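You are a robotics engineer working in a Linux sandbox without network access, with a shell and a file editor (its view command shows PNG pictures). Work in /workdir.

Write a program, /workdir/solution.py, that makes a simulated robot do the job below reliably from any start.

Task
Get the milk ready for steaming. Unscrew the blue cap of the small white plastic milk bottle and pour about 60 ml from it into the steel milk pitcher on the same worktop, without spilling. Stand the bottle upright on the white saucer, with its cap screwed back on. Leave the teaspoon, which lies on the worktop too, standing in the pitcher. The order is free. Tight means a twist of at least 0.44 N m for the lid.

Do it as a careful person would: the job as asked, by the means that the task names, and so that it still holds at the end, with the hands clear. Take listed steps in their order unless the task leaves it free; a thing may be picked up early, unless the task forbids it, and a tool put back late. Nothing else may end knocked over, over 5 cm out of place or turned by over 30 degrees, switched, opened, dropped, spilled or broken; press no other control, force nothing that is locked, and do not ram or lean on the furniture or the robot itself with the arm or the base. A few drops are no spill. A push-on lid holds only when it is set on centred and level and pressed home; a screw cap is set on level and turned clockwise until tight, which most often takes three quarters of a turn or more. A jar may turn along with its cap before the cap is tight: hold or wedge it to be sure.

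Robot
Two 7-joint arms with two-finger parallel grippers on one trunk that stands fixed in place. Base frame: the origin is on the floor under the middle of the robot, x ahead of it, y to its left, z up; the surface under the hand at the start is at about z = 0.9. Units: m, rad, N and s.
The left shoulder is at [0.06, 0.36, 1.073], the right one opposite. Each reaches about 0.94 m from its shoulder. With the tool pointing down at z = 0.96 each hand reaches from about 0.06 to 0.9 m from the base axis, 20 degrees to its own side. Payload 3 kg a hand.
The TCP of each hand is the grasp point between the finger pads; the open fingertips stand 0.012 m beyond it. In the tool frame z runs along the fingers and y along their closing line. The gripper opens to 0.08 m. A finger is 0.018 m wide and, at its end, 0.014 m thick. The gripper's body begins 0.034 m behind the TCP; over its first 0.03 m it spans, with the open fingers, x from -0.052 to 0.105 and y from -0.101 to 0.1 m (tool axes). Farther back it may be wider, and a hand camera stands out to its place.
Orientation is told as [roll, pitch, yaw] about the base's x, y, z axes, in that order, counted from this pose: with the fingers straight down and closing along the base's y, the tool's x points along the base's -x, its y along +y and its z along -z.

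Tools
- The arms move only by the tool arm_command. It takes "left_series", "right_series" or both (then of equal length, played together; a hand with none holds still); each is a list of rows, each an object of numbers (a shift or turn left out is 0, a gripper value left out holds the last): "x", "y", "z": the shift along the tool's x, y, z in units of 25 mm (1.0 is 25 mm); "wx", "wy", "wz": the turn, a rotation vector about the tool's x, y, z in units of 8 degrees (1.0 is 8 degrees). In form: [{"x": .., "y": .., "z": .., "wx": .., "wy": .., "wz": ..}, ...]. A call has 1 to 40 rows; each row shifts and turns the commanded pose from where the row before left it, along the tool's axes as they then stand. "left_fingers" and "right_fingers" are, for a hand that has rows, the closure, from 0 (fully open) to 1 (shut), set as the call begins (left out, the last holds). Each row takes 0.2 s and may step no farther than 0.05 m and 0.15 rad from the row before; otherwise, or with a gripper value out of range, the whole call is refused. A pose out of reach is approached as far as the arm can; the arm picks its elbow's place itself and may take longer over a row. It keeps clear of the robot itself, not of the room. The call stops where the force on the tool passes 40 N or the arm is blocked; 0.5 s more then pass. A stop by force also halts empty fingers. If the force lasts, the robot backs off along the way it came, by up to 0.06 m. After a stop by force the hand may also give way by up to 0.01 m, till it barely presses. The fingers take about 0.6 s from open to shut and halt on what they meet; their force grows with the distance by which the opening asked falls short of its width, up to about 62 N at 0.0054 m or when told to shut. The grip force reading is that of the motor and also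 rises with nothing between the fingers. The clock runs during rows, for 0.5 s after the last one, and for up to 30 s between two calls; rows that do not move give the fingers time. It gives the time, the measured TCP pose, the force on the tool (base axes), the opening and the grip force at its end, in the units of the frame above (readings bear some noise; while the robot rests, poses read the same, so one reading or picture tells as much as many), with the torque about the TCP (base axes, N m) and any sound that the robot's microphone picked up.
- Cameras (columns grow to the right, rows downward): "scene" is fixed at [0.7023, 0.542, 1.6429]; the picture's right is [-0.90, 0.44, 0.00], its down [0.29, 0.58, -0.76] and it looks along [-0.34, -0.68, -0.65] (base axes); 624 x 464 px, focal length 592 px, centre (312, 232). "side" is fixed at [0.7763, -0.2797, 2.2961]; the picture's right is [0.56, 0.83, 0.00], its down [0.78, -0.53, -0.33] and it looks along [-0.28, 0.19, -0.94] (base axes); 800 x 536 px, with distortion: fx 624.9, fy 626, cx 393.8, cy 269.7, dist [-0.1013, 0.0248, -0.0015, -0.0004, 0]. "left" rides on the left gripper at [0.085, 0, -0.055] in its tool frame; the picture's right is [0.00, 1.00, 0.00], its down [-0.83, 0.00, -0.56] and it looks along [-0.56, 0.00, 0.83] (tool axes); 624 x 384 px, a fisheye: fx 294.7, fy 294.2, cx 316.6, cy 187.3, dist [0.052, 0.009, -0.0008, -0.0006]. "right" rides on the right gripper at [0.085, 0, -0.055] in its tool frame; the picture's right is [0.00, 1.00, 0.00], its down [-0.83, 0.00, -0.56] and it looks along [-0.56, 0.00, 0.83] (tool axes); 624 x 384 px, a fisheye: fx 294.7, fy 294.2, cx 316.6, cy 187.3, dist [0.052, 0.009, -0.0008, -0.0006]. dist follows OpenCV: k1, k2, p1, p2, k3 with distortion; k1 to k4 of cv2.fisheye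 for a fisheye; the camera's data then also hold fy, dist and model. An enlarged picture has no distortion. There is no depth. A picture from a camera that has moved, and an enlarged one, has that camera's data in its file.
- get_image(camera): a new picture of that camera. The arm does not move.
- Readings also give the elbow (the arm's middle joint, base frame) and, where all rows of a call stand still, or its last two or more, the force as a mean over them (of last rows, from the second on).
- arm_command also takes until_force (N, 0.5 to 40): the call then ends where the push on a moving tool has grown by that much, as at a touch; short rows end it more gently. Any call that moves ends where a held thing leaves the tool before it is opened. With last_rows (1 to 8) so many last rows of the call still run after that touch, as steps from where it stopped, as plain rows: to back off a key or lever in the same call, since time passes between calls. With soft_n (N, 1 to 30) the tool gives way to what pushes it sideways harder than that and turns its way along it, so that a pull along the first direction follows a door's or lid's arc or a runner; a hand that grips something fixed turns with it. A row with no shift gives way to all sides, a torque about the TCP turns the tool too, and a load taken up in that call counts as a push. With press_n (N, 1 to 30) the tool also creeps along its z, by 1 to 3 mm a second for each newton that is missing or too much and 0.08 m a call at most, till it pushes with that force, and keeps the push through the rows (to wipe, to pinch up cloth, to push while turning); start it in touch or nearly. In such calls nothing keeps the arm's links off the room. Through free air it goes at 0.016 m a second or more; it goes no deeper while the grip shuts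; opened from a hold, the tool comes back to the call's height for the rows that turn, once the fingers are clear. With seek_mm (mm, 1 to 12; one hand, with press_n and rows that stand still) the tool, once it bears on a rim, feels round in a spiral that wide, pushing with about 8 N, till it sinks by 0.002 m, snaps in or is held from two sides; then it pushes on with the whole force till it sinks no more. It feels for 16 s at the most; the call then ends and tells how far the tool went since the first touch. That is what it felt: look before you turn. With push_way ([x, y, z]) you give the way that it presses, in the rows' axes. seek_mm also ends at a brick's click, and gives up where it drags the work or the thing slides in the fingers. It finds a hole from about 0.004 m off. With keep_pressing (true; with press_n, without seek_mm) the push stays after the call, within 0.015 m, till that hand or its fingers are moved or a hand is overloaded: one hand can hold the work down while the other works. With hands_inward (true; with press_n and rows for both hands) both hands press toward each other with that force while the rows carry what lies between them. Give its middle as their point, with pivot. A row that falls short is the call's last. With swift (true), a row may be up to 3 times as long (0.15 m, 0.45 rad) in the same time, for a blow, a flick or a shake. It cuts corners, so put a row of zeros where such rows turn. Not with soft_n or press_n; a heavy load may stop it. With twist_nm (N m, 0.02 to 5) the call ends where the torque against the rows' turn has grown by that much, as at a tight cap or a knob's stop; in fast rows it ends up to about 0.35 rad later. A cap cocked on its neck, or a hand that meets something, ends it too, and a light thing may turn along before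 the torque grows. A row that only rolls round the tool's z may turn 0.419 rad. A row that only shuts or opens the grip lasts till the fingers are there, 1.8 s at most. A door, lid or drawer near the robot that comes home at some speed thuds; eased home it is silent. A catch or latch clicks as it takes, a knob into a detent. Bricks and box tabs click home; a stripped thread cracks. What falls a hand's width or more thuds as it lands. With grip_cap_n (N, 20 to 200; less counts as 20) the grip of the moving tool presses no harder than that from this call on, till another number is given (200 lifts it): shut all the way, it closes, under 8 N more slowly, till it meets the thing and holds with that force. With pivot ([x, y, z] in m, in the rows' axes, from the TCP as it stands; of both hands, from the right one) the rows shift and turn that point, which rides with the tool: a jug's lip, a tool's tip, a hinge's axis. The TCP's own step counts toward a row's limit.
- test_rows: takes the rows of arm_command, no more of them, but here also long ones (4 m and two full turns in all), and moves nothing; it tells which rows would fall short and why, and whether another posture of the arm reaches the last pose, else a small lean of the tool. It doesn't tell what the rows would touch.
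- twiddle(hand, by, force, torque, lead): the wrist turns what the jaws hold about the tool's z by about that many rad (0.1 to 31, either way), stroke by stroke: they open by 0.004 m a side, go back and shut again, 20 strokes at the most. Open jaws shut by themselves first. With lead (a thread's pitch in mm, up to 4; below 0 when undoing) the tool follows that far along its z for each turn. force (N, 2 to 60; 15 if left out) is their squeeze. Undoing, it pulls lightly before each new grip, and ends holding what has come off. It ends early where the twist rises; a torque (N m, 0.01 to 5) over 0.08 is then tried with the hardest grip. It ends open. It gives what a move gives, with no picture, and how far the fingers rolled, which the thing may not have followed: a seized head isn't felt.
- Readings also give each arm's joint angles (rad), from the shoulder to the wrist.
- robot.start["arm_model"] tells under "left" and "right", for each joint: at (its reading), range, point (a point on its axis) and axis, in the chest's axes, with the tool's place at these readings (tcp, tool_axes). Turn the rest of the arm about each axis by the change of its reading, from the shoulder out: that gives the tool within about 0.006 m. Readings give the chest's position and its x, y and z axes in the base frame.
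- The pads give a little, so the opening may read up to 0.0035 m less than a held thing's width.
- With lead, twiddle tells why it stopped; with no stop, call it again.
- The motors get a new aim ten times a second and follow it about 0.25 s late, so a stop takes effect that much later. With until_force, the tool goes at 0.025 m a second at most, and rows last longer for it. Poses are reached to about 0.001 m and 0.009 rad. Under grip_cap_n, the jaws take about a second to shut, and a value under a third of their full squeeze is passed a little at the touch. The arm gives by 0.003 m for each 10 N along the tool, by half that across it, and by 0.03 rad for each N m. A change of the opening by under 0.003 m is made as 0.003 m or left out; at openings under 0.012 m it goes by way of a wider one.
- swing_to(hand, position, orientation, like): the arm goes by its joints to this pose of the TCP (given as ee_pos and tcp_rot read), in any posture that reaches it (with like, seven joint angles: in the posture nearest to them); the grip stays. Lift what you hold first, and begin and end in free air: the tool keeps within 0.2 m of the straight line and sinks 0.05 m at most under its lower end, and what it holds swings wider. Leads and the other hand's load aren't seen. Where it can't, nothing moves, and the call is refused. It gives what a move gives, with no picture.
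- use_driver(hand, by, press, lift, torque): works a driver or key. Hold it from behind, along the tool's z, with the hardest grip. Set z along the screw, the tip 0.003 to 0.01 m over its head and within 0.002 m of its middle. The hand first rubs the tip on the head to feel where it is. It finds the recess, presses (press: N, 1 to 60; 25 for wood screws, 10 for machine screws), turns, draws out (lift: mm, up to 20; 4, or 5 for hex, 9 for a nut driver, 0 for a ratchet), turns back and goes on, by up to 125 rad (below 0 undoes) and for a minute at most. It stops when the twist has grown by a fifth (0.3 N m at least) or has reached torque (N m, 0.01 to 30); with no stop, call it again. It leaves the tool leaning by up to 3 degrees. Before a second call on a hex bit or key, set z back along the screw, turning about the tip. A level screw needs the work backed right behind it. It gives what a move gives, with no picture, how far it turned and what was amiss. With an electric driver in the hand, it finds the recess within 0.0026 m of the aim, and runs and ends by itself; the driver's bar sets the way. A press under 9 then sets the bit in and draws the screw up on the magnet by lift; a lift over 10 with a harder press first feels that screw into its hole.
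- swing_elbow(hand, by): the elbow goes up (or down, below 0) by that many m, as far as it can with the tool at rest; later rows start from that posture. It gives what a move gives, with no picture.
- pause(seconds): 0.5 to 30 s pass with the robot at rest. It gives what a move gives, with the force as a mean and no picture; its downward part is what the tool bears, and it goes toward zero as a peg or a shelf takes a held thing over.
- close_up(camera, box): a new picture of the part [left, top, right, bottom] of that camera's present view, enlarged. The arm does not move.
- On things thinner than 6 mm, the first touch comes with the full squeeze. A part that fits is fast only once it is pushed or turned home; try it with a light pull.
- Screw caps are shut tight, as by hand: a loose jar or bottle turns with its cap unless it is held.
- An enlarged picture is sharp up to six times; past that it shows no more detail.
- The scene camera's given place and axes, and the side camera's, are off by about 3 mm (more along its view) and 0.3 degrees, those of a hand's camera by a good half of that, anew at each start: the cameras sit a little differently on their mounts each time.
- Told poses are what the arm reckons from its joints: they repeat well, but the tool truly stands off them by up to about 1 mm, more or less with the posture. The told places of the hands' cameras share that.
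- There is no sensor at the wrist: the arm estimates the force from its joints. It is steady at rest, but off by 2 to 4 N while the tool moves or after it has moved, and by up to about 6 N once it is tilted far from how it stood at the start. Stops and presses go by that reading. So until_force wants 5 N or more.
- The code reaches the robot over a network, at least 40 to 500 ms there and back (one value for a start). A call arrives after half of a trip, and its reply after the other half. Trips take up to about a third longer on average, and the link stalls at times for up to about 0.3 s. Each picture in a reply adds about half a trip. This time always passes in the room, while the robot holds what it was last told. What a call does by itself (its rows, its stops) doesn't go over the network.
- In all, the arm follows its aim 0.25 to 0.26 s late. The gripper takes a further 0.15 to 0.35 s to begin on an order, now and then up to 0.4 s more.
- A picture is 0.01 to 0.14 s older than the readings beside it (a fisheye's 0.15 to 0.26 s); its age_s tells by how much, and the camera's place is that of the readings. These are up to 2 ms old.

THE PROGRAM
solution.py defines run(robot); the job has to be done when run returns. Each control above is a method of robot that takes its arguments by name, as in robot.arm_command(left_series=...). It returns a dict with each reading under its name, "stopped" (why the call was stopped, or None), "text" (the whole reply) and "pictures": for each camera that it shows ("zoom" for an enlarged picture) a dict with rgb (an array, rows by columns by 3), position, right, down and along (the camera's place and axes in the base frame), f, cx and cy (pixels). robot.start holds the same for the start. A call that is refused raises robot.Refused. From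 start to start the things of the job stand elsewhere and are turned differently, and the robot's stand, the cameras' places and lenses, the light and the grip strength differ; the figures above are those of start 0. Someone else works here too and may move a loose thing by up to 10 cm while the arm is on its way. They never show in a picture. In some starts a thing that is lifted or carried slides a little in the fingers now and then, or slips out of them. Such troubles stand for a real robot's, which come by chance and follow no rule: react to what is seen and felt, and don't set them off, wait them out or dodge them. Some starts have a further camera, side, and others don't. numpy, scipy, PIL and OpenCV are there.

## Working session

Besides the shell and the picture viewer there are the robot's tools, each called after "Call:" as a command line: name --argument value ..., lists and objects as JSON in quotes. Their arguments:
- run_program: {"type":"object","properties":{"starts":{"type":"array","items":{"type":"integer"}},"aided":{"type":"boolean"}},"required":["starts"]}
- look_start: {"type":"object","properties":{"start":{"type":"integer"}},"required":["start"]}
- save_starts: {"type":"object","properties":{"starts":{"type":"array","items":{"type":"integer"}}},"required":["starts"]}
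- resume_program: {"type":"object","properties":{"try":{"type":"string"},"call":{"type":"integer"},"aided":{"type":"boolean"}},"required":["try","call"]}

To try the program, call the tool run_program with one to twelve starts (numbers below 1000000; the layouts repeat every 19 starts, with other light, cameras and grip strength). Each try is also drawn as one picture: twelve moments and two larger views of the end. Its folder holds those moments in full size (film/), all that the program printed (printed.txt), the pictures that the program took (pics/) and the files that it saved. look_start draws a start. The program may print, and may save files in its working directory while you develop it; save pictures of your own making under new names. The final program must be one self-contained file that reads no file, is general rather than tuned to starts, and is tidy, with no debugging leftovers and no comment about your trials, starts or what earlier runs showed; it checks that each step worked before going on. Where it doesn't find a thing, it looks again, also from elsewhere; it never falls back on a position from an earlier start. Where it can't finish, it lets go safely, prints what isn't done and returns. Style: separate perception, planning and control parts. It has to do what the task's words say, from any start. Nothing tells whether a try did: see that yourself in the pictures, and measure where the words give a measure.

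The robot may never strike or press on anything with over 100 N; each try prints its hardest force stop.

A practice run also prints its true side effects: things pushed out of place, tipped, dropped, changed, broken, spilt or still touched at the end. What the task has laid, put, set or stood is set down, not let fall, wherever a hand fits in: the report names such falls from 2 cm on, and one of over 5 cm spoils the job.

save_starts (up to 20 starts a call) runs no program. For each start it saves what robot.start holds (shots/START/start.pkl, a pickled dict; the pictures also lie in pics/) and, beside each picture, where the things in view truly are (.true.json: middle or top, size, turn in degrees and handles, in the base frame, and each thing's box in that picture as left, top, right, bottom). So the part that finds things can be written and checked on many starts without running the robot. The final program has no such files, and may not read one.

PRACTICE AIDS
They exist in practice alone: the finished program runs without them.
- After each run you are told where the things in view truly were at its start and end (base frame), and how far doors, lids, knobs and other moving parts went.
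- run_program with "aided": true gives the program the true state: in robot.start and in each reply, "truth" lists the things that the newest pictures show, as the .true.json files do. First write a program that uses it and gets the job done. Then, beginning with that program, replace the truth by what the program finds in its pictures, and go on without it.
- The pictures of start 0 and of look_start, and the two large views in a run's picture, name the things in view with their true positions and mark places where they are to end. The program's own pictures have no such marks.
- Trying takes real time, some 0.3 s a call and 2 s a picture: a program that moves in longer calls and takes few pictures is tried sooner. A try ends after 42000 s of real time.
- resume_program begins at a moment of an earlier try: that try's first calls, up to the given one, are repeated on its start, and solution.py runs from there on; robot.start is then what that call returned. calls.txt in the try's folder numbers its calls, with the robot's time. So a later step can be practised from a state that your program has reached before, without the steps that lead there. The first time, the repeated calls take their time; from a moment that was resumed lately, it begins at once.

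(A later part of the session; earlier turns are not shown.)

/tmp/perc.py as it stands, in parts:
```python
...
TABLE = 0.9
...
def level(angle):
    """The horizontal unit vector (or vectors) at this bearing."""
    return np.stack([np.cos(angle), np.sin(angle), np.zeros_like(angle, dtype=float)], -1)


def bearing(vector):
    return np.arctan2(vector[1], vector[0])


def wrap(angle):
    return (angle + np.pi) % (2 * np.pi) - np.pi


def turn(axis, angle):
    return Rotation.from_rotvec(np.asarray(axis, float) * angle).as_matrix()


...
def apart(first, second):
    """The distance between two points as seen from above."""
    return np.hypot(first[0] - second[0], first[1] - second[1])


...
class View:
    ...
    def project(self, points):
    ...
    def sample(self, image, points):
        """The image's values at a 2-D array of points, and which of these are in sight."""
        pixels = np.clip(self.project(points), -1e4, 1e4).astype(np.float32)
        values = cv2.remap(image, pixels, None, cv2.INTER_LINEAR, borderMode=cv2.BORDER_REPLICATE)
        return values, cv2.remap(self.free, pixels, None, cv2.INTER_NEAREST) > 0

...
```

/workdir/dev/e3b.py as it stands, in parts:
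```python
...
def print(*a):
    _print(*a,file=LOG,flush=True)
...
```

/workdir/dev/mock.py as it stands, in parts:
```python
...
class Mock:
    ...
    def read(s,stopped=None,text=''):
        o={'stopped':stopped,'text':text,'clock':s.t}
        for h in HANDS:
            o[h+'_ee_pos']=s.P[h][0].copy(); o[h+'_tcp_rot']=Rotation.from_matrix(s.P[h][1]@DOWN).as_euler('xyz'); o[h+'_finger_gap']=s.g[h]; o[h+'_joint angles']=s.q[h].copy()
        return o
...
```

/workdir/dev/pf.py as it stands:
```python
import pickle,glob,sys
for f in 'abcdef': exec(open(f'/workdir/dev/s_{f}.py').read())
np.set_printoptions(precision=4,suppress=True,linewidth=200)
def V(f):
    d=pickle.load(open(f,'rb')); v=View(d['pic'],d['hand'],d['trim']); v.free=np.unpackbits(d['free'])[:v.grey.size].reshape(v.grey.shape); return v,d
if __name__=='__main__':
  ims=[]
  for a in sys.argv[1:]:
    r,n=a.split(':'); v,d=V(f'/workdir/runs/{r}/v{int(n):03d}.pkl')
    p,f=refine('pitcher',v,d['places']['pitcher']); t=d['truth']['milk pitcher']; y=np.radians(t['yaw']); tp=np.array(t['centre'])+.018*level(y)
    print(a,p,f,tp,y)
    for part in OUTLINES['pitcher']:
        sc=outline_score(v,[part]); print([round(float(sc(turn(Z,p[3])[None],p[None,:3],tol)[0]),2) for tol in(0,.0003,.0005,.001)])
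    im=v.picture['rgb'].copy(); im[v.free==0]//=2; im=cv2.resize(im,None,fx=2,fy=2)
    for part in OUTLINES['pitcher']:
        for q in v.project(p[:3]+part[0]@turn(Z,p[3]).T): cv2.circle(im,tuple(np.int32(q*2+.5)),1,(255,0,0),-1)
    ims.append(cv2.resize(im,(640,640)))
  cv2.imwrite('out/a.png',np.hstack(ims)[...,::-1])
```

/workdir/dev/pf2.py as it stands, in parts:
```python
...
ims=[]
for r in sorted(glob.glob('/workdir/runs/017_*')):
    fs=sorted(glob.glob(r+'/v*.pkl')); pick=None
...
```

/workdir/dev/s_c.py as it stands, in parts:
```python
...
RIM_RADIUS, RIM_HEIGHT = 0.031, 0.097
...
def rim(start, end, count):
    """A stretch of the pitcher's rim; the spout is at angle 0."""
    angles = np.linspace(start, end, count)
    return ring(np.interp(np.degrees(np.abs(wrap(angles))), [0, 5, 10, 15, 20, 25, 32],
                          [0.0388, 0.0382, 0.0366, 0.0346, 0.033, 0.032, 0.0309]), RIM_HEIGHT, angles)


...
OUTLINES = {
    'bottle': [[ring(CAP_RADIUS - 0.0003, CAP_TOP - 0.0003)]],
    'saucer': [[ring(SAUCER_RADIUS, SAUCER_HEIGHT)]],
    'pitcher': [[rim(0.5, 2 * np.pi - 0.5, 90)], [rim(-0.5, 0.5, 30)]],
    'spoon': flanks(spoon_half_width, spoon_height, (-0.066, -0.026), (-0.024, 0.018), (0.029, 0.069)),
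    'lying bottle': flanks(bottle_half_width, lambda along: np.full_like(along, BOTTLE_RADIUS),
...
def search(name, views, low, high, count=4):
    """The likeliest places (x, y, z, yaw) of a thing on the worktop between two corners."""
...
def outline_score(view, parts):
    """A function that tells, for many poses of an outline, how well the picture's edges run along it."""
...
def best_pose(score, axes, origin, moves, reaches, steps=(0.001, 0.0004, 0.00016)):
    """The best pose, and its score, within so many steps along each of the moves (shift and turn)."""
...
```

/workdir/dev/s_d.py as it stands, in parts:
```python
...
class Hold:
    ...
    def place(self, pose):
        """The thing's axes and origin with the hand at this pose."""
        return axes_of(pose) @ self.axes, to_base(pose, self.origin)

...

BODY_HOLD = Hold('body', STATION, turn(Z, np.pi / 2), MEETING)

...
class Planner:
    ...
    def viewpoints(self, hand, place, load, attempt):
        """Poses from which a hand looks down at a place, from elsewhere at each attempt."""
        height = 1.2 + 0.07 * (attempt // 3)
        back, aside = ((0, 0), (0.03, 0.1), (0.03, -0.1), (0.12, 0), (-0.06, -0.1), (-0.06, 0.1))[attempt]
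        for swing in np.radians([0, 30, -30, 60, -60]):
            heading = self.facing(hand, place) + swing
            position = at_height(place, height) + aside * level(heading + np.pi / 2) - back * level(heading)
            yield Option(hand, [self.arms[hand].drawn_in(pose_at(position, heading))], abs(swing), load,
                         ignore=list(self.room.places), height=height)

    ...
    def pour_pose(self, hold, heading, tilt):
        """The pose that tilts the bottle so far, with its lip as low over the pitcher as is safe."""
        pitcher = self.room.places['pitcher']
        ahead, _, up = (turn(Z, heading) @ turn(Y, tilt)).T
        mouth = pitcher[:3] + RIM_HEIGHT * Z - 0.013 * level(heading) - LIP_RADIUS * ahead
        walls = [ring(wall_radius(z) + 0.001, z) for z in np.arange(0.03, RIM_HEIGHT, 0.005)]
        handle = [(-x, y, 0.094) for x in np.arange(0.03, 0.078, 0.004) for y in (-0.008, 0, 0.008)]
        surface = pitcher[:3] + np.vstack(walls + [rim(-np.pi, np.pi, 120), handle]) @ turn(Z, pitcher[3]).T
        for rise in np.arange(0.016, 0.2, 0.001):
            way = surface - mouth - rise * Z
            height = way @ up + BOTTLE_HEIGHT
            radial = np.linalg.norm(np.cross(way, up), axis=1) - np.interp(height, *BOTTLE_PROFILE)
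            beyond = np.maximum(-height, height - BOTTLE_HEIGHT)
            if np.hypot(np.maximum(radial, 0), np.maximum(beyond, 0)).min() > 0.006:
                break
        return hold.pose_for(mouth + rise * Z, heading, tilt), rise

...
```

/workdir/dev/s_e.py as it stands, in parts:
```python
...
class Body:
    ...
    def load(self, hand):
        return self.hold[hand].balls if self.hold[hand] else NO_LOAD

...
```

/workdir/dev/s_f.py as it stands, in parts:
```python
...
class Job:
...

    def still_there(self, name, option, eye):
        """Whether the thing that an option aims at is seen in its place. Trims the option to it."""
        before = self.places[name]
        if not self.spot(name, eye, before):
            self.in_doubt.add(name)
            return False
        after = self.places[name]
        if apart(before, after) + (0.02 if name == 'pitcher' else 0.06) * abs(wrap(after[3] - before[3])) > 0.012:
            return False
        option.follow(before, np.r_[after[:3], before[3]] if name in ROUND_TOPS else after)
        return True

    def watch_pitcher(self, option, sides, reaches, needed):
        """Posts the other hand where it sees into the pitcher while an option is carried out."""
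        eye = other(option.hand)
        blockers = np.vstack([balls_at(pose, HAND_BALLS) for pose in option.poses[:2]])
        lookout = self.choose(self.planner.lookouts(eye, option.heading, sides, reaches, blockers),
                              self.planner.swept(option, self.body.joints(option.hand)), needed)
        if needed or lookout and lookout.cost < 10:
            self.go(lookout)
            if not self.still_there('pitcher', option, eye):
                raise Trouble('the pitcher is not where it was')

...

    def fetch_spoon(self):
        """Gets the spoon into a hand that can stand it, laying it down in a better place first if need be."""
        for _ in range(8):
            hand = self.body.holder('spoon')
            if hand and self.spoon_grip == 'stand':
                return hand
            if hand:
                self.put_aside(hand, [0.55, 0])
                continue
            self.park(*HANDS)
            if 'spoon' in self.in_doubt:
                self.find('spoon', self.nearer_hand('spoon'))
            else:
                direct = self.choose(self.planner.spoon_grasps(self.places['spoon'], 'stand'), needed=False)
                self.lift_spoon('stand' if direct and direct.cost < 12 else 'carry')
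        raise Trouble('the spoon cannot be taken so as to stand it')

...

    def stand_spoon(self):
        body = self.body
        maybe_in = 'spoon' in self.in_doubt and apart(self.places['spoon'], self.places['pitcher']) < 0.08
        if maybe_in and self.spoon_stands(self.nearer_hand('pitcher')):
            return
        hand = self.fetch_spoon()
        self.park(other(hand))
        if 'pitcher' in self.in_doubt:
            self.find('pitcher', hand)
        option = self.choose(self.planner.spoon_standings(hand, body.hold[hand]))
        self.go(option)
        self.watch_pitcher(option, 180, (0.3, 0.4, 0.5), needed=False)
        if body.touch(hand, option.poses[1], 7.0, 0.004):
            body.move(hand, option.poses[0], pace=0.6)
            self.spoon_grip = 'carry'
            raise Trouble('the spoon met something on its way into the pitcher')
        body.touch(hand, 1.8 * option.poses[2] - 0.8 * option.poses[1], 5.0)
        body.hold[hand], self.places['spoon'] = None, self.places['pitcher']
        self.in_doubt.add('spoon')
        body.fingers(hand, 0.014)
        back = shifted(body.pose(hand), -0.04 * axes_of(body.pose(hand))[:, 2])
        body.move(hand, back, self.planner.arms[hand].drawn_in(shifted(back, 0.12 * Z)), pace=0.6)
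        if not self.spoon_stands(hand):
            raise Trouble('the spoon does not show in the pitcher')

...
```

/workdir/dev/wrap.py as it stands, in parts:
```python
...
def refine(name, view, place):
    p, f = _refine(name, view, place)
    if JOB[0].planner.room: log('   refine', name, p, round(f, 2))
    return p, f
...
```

View /workdir/dev/out/a.png

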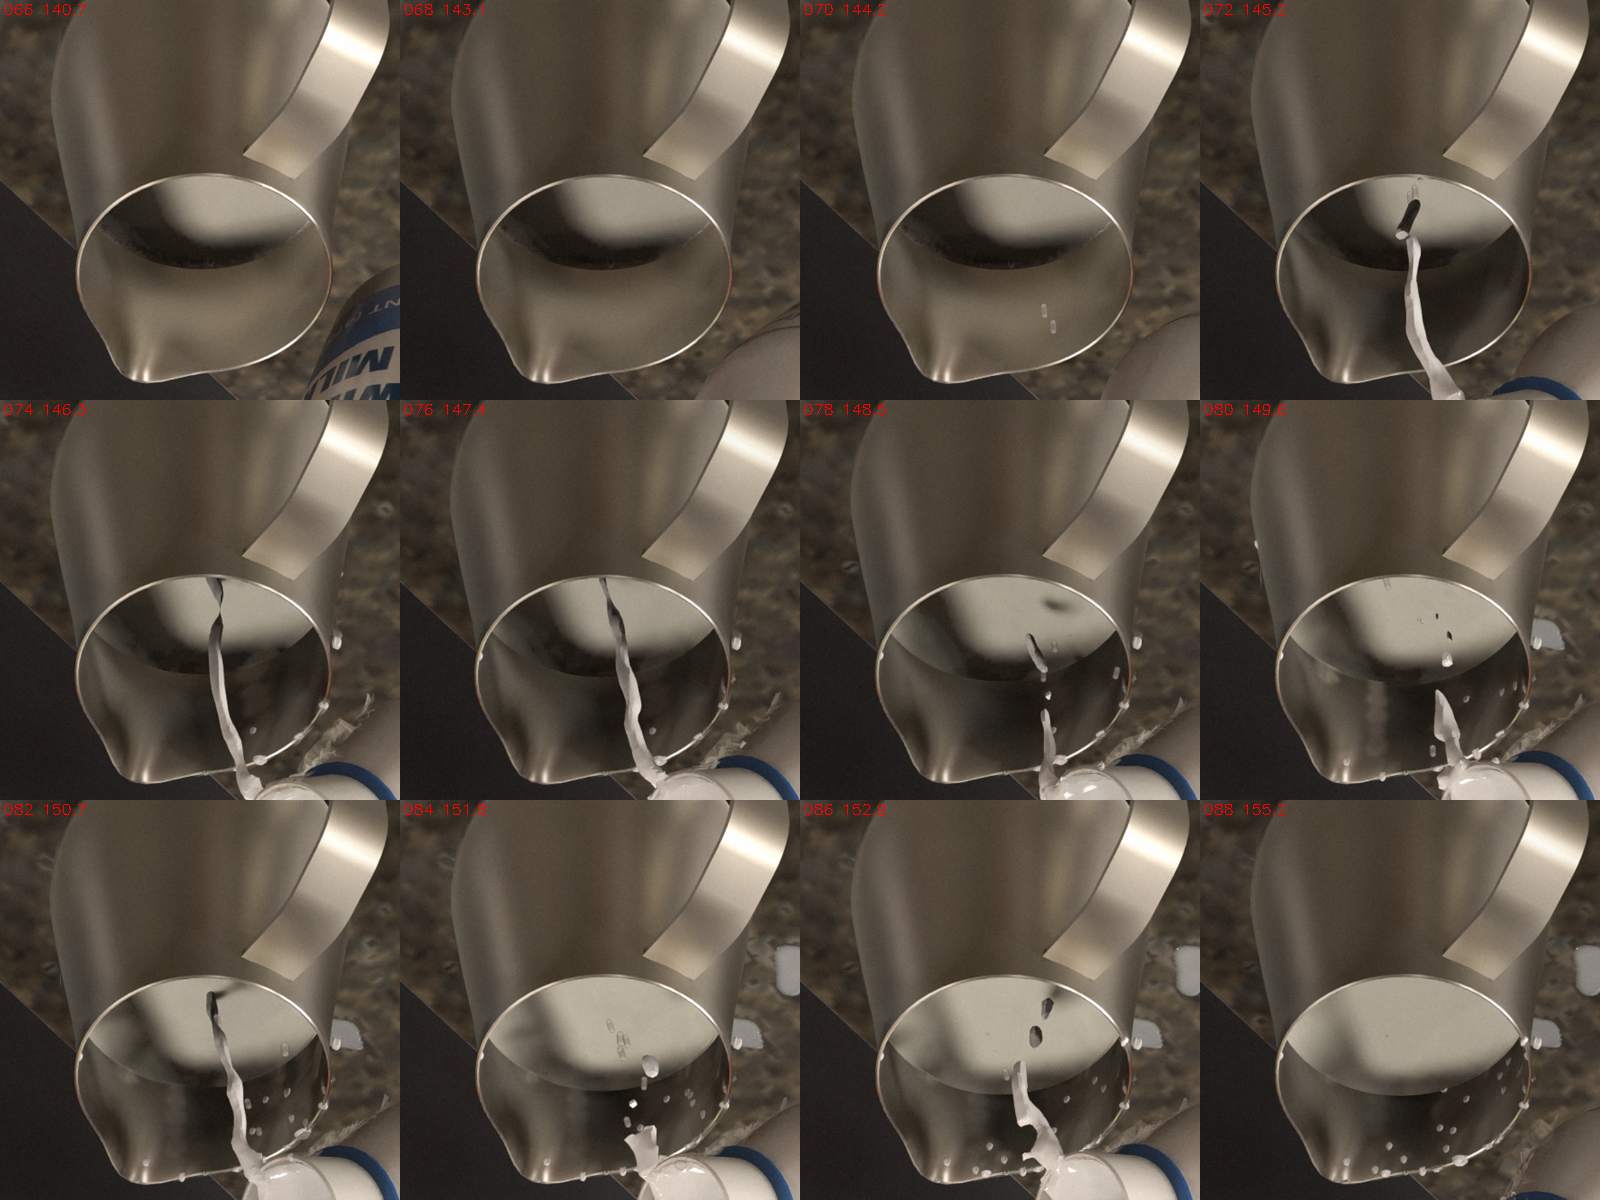

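```bash
cd /workdir/dev; cat > pf4.py <<'E'
from pf import *
import inspect
R=pickle.load(open('/workdir/runs/017_start57/room.pkl','rb'))
src=open('s_d.py').read()
for off in '0.013','0.010','0.008','0.005':
    g=dict(globals()); exec(src.replace('0.013 * level(heading)',off+' * level(heading)'),g)
    P=g['Planner'](R['start']); P.room=g['Room'](R['places'],R['bare'],R['open'])
    print(off,[round(P.pour_pose(g['BODY_HOLD'],R['places']['pitcher'][3]+1.5,np.radians(t))[1]*1e3) for t in (40,45,50,55,60,65,70,75)])
# pitcher fits: true and false
T=[];F=[]
for r in sorted(glob.glob('/workdir/runs/017_*')):
    for f in sorted(glob.glob(r+'/v*.pkl')):
        d=pickle.load(open(f,'rb'))
        if d['where'][-1]!='spot' or d['pic'].get('model')=='fisheye': continue
        v,d=V(f); ax=v.axes[:,2]
        c=np.array([(v.grey.shape[1]/2-d['pic']['cx'])/d['pic']['f'],(v.grey.shape[0]/2-d['pic']['cy'])/d['pic']['f'],1]); ray=v.axes@c
        g=v.position+ray*(TABLE+RIM_HEIGHT-v.position[2])/ray[2]
        t=d['truth']['milk pitcher']; y=np.radians(t['yaw']); tp=np.array(t['centre'])+.018*level(y)
        near=apart(g,tp)<.012
        if not near and not ('still_there' in d['where'] and 'watch_pitcher' in d['where'] or 'find' in d['where'] and 'stand_spoon' in d['where'] and 'fetch_spoon' not in d['where']): continue
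        p,fit=refine('pitcher',v,np.r_[(tp if near else g)[:2],TABLE,y])
        s=[float(outline_score(v,[part])(turn(Z,p[3])[None],p[None,:3],0)[0]) for part in OUTLINES['pitcher']]
        (T if near else F).append((round(s[0],2),round(s[1],2),round(fit,2),round(apart(p,tp)*1e3,1),round(np.degrees(wrap(p[3]-y))),f[14:]))
print('true'); [print(x) for x in sorted(T)[:8]]; [print(x) for x in sorted(T,key=lambda x:x[1])[:6]]; print(len(T), 'yaw errs',sorted(abs(x[4]) for x in T)[-5:])
print('false'); [print(x) for x in sorted(F)[-8:]]
E
python3 pf4.py
```

```text
0.013 [59, 51, 43, 34, 27, 22, 18, 16]
0.010 [63, 55, 47, 40, 32, 27, 22, 18]
0.008 [65, 57, 50, 43, 36, 30, 25, 20]
0.005 [69, 60, 54, 46, 40, 34, 28, 24]
true
(0.05, 0.11, np.float64(0.0), np.float64(11.2), 44, '017_start56/v223.pkl')
(0.05, 0.12, np.float64(0.0), np.float64(9.1), 173, '017_start56/v304.pkl')
(0.05, 0.14, np.float64(0.0), np.float64(5.9), 81, '017_start56/v197.pkl')
(0.06, 0.15, np.float64(0.0), np.float64(9.2), 40, '017_start56/v250.pkl')
(0.08, 0.1, np.float64(0.0), np.float64(9.6), 44, '017_start56/v277.pkl')
(0.09, 0.15, np.float64(0.0), np.float64(9.4), 40, '017_start56/v331.pkl')
(0.52, 0.27, np.float64(0.33), np.float64(1.3), -64, '017_start56/v348.pkl')
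(0.53, 0.52, np.float64(0.52), np.float64(3.4), 0, '017_start66/v178.pkl')
(0.08, 0.1, np.float64(0.0), np.float64(9.6), 44, '017_start56/v277.pkl')
(0.05, 0.11, np.float64(0.0), np.float64(11.2), 44, '017_start56/v223.pkl')
(0.05, 0.12, np.float64(0.0), np.float64(9.1), 173, '017_start56/v304.pkl')
(0.63, 0.13, np.float64(0.25), np.float64(0.7), -1, '017_start56/v186.pkl')
(0.05, 0.14, np.float64(0.0), np.float64(5.9), 81, '017_start56/v197.pkl')
(0.06, 0.15, np.float64(0.0), np.float64(9.2), 40, '017_start56/v250.pkl')
71 yaw errs [44, 44, 64, 81, 173]
false
(0.2, 0.49, np.float64(0.27), np.float64(114.4), -54, '017_start56/v251.pkl')
(0.36, 0.32, np.float64(0.33), np.float64(61.3), 124, '017_start56/v187.pkl')
(0.37, 0.32, np.float64(0.33), np.float64(61.5), 125, '017_start56/v294.pkl')
(0.37, 0.32, np.float64(0.33), np.float64(61.7), 125, '017_start56/v213.pkl')
(0.37, 0.34, np.float64(0.35), np.float64(61.1), 125, '017_start56/v240.pkl')
(0.38, 0.33, np.float64(0.34), np.float64(61.5), 124, '017_start56/v321.pkl')
(0.38, 0.35, np.float64(0.36), np.float64(61.5), 125, '017_start56/v266.pkl')
(0.49, 0.29, np.float64(0.34), np.float64(61.7), -110, '017_start56/v347.pkl')
```

```bash
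cd /workdir/dev; cat > pf5.py <<'E'
from pf import *
import os
# collect zoomed views that hold the pitcher's rim, and false guesses from the wide view before them
S=[]
for r in sorted(glob.glob('/workdir/runs/01[4-7]_*')+glob.glob('/workdir/runs/00[89]_*')):
    for f in sorted(glob.glob(r+'/v*.pkl')):
        d=pickle.load(open(f,'rb'))
        if d['pic'].get('model')=='fisheye' or 'milk pitcher' not in d.get('truth',{}) or 'free' not in d: continue
        if 'where' in d and d['where'] and d['where'][-1] in('gauge','fill','survey'): continue
        v,d=V(f); c=np.array([(v.grey.shape[1]/2-d['pic']['cx'])/d['pic']['f'],(v.grey.shape[0]/2-d['pic']['cy'])/d['pic']['f'],1]); ray=v.axes@c
        g=v.position+ray*(TABLE+RIM_HEIGHT-v.position[2])/ray[2]
        t=d['truth']['milk pitcher']; y=np.radians(t['yaw']); tp=np.array(t['centre'])+.018*level(y); tp[2]=TABLE
        if apart(g,tp)>.13 or v.sample(v.grey,tp+rim(-3,3,50)[None])[1].mean()<.6: continue
        S.append((f,tp,y))
print(len(S)); pickle.dump(S,open('out/pset.pkl','wb'))
E
python3 pf5.py
cat > pf6.py <<'E'
from pf import *
S=pickle.load(open('out/pset.pkl','rb'))
moves=np.diag([1,1,0,0,0,20])[[0,1,5]]
def thirds(n): return [[rim(a,a+2*np.pi/n,120//n)] for a in np.arange(n)*2*np.pi/n-np.pi/n]
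def new(view,place,n,yawparts):
    score=outline_score(view,thirds(n))
    axes,origin,fit=best_pose(score,turn(Z,place[3]),place[:3],moves,[7,7,0])
    axes=best_pose(outline_score(view,yawparts),axes,origin,moves[2:],[157],[0.001])[0]
    axes,origin,fit=best_pose(score,axes,origin,moves,[1,1,0])
    return np.r_[origin,bearing(axes[:,0])],fit
VAR={'old':lambda v,p:refine('pitcher',v,p),'3whole':lambda v,p:new(v,p,3,thirds(1)),'3old':lambda v,p:new(v,p,3,OUTLINES['pitcher']),'4whole':lambda v,p:new(v,p,4,thirds(1))}
rng=np.random.default_rng(0); T={k:[] for k in VAR}; F={k:[] for k in VAR}
for f,tp,y in S[::int(sys.argv[1])]:
    v,d=V(f); g=np.r_[tp[:2]+rng.uniform(-.003,.003,2),TABLE,rng.uniform(-3,3)]
    fal=[q for q in search('pitcher',[v],tp-.1,tp+.1,3) if apart(q,tp)>.02]
    for k,fn in VAR.items():
        p,fit=fn(v,g); T[k].append((round(float(fit),2),round(float(apart(p,tp))*1e3,1),round(np.degrees(wrap(p[3]-y))),f[14:]))
        for q in fal: F[k].append((round(float(fn(v,q)[1]),2),f[14:]))
for k in VAR:
    print(k,len(T[k])); print('  low',sorted(T[k])[:7]); print('  yaw',sorted(T[k],key=lambda x:-abs(x[2]))[:5]); print('  pos',sorted(x[1] for x in T[k])[-5:]); print('  false',sorted(F[k])[-5:])
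E
time python3 pf6.py 1
```

```text
195
old 195
  low [(0.22, 1.6, 0, '017_start56/v346.pkl'), (0.27, 0.3, 1, '017_start56/v266.pkl'), (0.28, 0.4, 0, '017_start56/v319.pkl'), (0.29, 0.5, 0, '017_start56/v240.pkl'), (0.29, 1.4, -64, '017_start56/v347.pkl'), (0.3, 0.4, 0, '017_start56/v265.pkl'), (0.3, 1.2, -6, '017_start56/v268.pkl')]
  yaw [(0.35, 3.1, -135, '016_start49/v378.pkl'), (0.39, 3.1, -134, '016_start49/v205.pkl'), (0.35, 3.0, -133, '016_start49/v292.pkl'), (0.3, 1.7, -68, '017_start56/v213.pkl'), (0.3, 1.4, -66, '017_start56/v186.pkl')]
  pos [4.7, 5.0, 5.0, 5.3, 5.5]
  false [(0.48, '017_start52/v063.pkl'), (0.49, '009_start52/v064.pkl'), (0.49, '016_start52/v061.pkl'), (0.49, '016_start52/v064.pkl'), (0.5, '009_start52/v059.pkl')]
3whole 195
  low [(0.2, 1.4, 0, '016_start39/v191.pkl'), (0.2, 1.4, 0, '016_start39/v388.pkl'), (0.21, 1.6, 0, '016_start39/v290.pkl'), (0.25, 2.0, 1, '016_start39/v354.pkl'), (0.3, 1.8, -2, '016_start39/v452.pkl'), (0.37, 2.9, -106, '016_start49/v378.pkl'), (0.38, 0.3, 2, '016_start55/v178.pkl')]
  yaw [(0.48, 1.9, 148, '016_start55/v208.pkl'), (0.37, 2.9, -106, '016_start49/v378.pkl'), (0.49, 3.0, -104, '016_start49/v292.pkl'), (0.45, 1.3, -61, '017_start56/v348.pkl'), (0.53, 2.0, 46, '016_start39/v396.pkl')]
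  pos [4.7, 4.9, 4.9, 5.0, 5.3]
  false [(0.47, '016_start52/v064.pkl'), (0.48, '017_start52/v063.pkl'), (0.51, '009_start52/v064.pkl'), (0.51, '016_start52/v061.pkl'), (0.55, '009_start52/v059.pkl')]
3old 195
  low [(0.2, 1.4, 0, '016_start39/v191.pkl'), (0.2, 1.4, 0, '016_start39/v388.pkl'), (0.21, 1.6, 0, '016_start39/v290.pkl'), (0.25, 2.0, 1, '016_start39/v354.pkl'), (0.32, 1.2, -1, '016_start39/v452.pkl'), (0.34, 3.1, -135, '016_start49/v378.pkl'), (0.36, 2.9, -134, '016_start49/v292.pkl')]
  yaw [(0.34, 3.1, -135, '016_start49/v378.pkl'), (0.36, 2.9, -134, '016_start49/v292.pkl'), (0.38, 1.1, -96, '017_start56/v346.pkl'), (0.42, 0.7, -66, '017_start56/v186.pkl'), (0.45, 1.3, -61, '017_start56/v348.pkl')]
  pos [4.7, 4.7, 4.9, 4.9, 5.3]
  false [(0.42, '017_start52/v066.pkl'), (0.43, '016_start52/v061.pkl'), (0.43, '016_start52/v064.pkl'), (0.44, '009_start52/v059.pkl'), (0.49, '008_start27/v059.pkl')]
4whole 195
  low [(0.18, 3.0, -112, '016_start49/v378.pkl'), (0.22, 1.6, -2, '016_start39/v191.pkl'), (0.23, 1.3, 0, '016_start39/v388.pkl'), (0.25, 1.9, -1, '016_start39/v290.pkl'), (0.25, 3.0, -105, '016_start49/v292.pkl'), (0.29, 1.1, 0, '017_start46/v259.pkl'), (0.3, 1.5, 1, '017_start46/v264.pkl')]
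  yaw [(0.18, 3.0, -112, '016_start49/v378.pkl'), (0.25, 3.0, -105, '016_start49/v292.pkl'), (0.5, 2.3, 46, '016_start39/v396.pkl'), (0.51, 2.1, 44, '016_start39/v298.pkl'), (0.46, 1.9, 39, '016_start39/v199.pkl')]
  pos [4.8, 4.9, 4.9, 5.2, 5.3]
  false [(0.43, '017_start52/v066.pkl'), (0.45, '016_start52/v064.pkl'), (0.47, '016_start52/v061.pkl'), (0.49, '009_start52/v059.pkl'), (0.49, '009_start52/v064.pkl')]
real	1m59.535s
user	1m52.712s
sys	0m6.702s
```

```bash
cd /workdir/dev; cat > pf7.py <<'E'
from pf import *
S={f[14:]:(f,tp,y) for f,tp,y in pickle.load(open('out/pset.pkl','rb'))}
ims=[]
for k in ['009_start52/v059.pkl','017_start52/v063.pkl','008_start27/v059.pkl','016_start39/v191.pkl','016_start49/v378.pkl','016_start55/v208.pkl','017_start56/v346.pkl','017_start46/v259.pkl']:
    f,tp,y=S[k]; v,d=V(f)
    im=v.picture['rgb'].copy(); im[v.free==0]//=2
    c=[refine('pitcher',v,np.r_[tp,y])]+[refine('pitcher',v,q) for q in search('pitcher',[v],tp-.1,tp+.1,3) if apart(q,tp)>.02]
    for (p,fit),col in zip([c[0],max(c[1:],key=lambda x:x[1])],[(0,255,0),(255,0,0)]):
        for q in v.project(p[:3]+rim(-np.pi,np.pi,60)@turn(Z,p[3]).T): cv2.circle(im,tuple(np.int32(q+.5)),1,col,-1)
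    im=cv2.resize(im,(400,400)); cv2.putText(im,k+' %.2f %.2f'%(c[0][1],max(x[1] for x in c[1:])),(3,14),0,.45,(255,255,0)); ims.append(im)
cv2.imwrite('out/a.png',np.vstack([np.hstack(ims[i:i+4]) for i in range(0,len(ims),4)])[...,::-1])
E
python3 pf7.py
```

```text
(no output)
```

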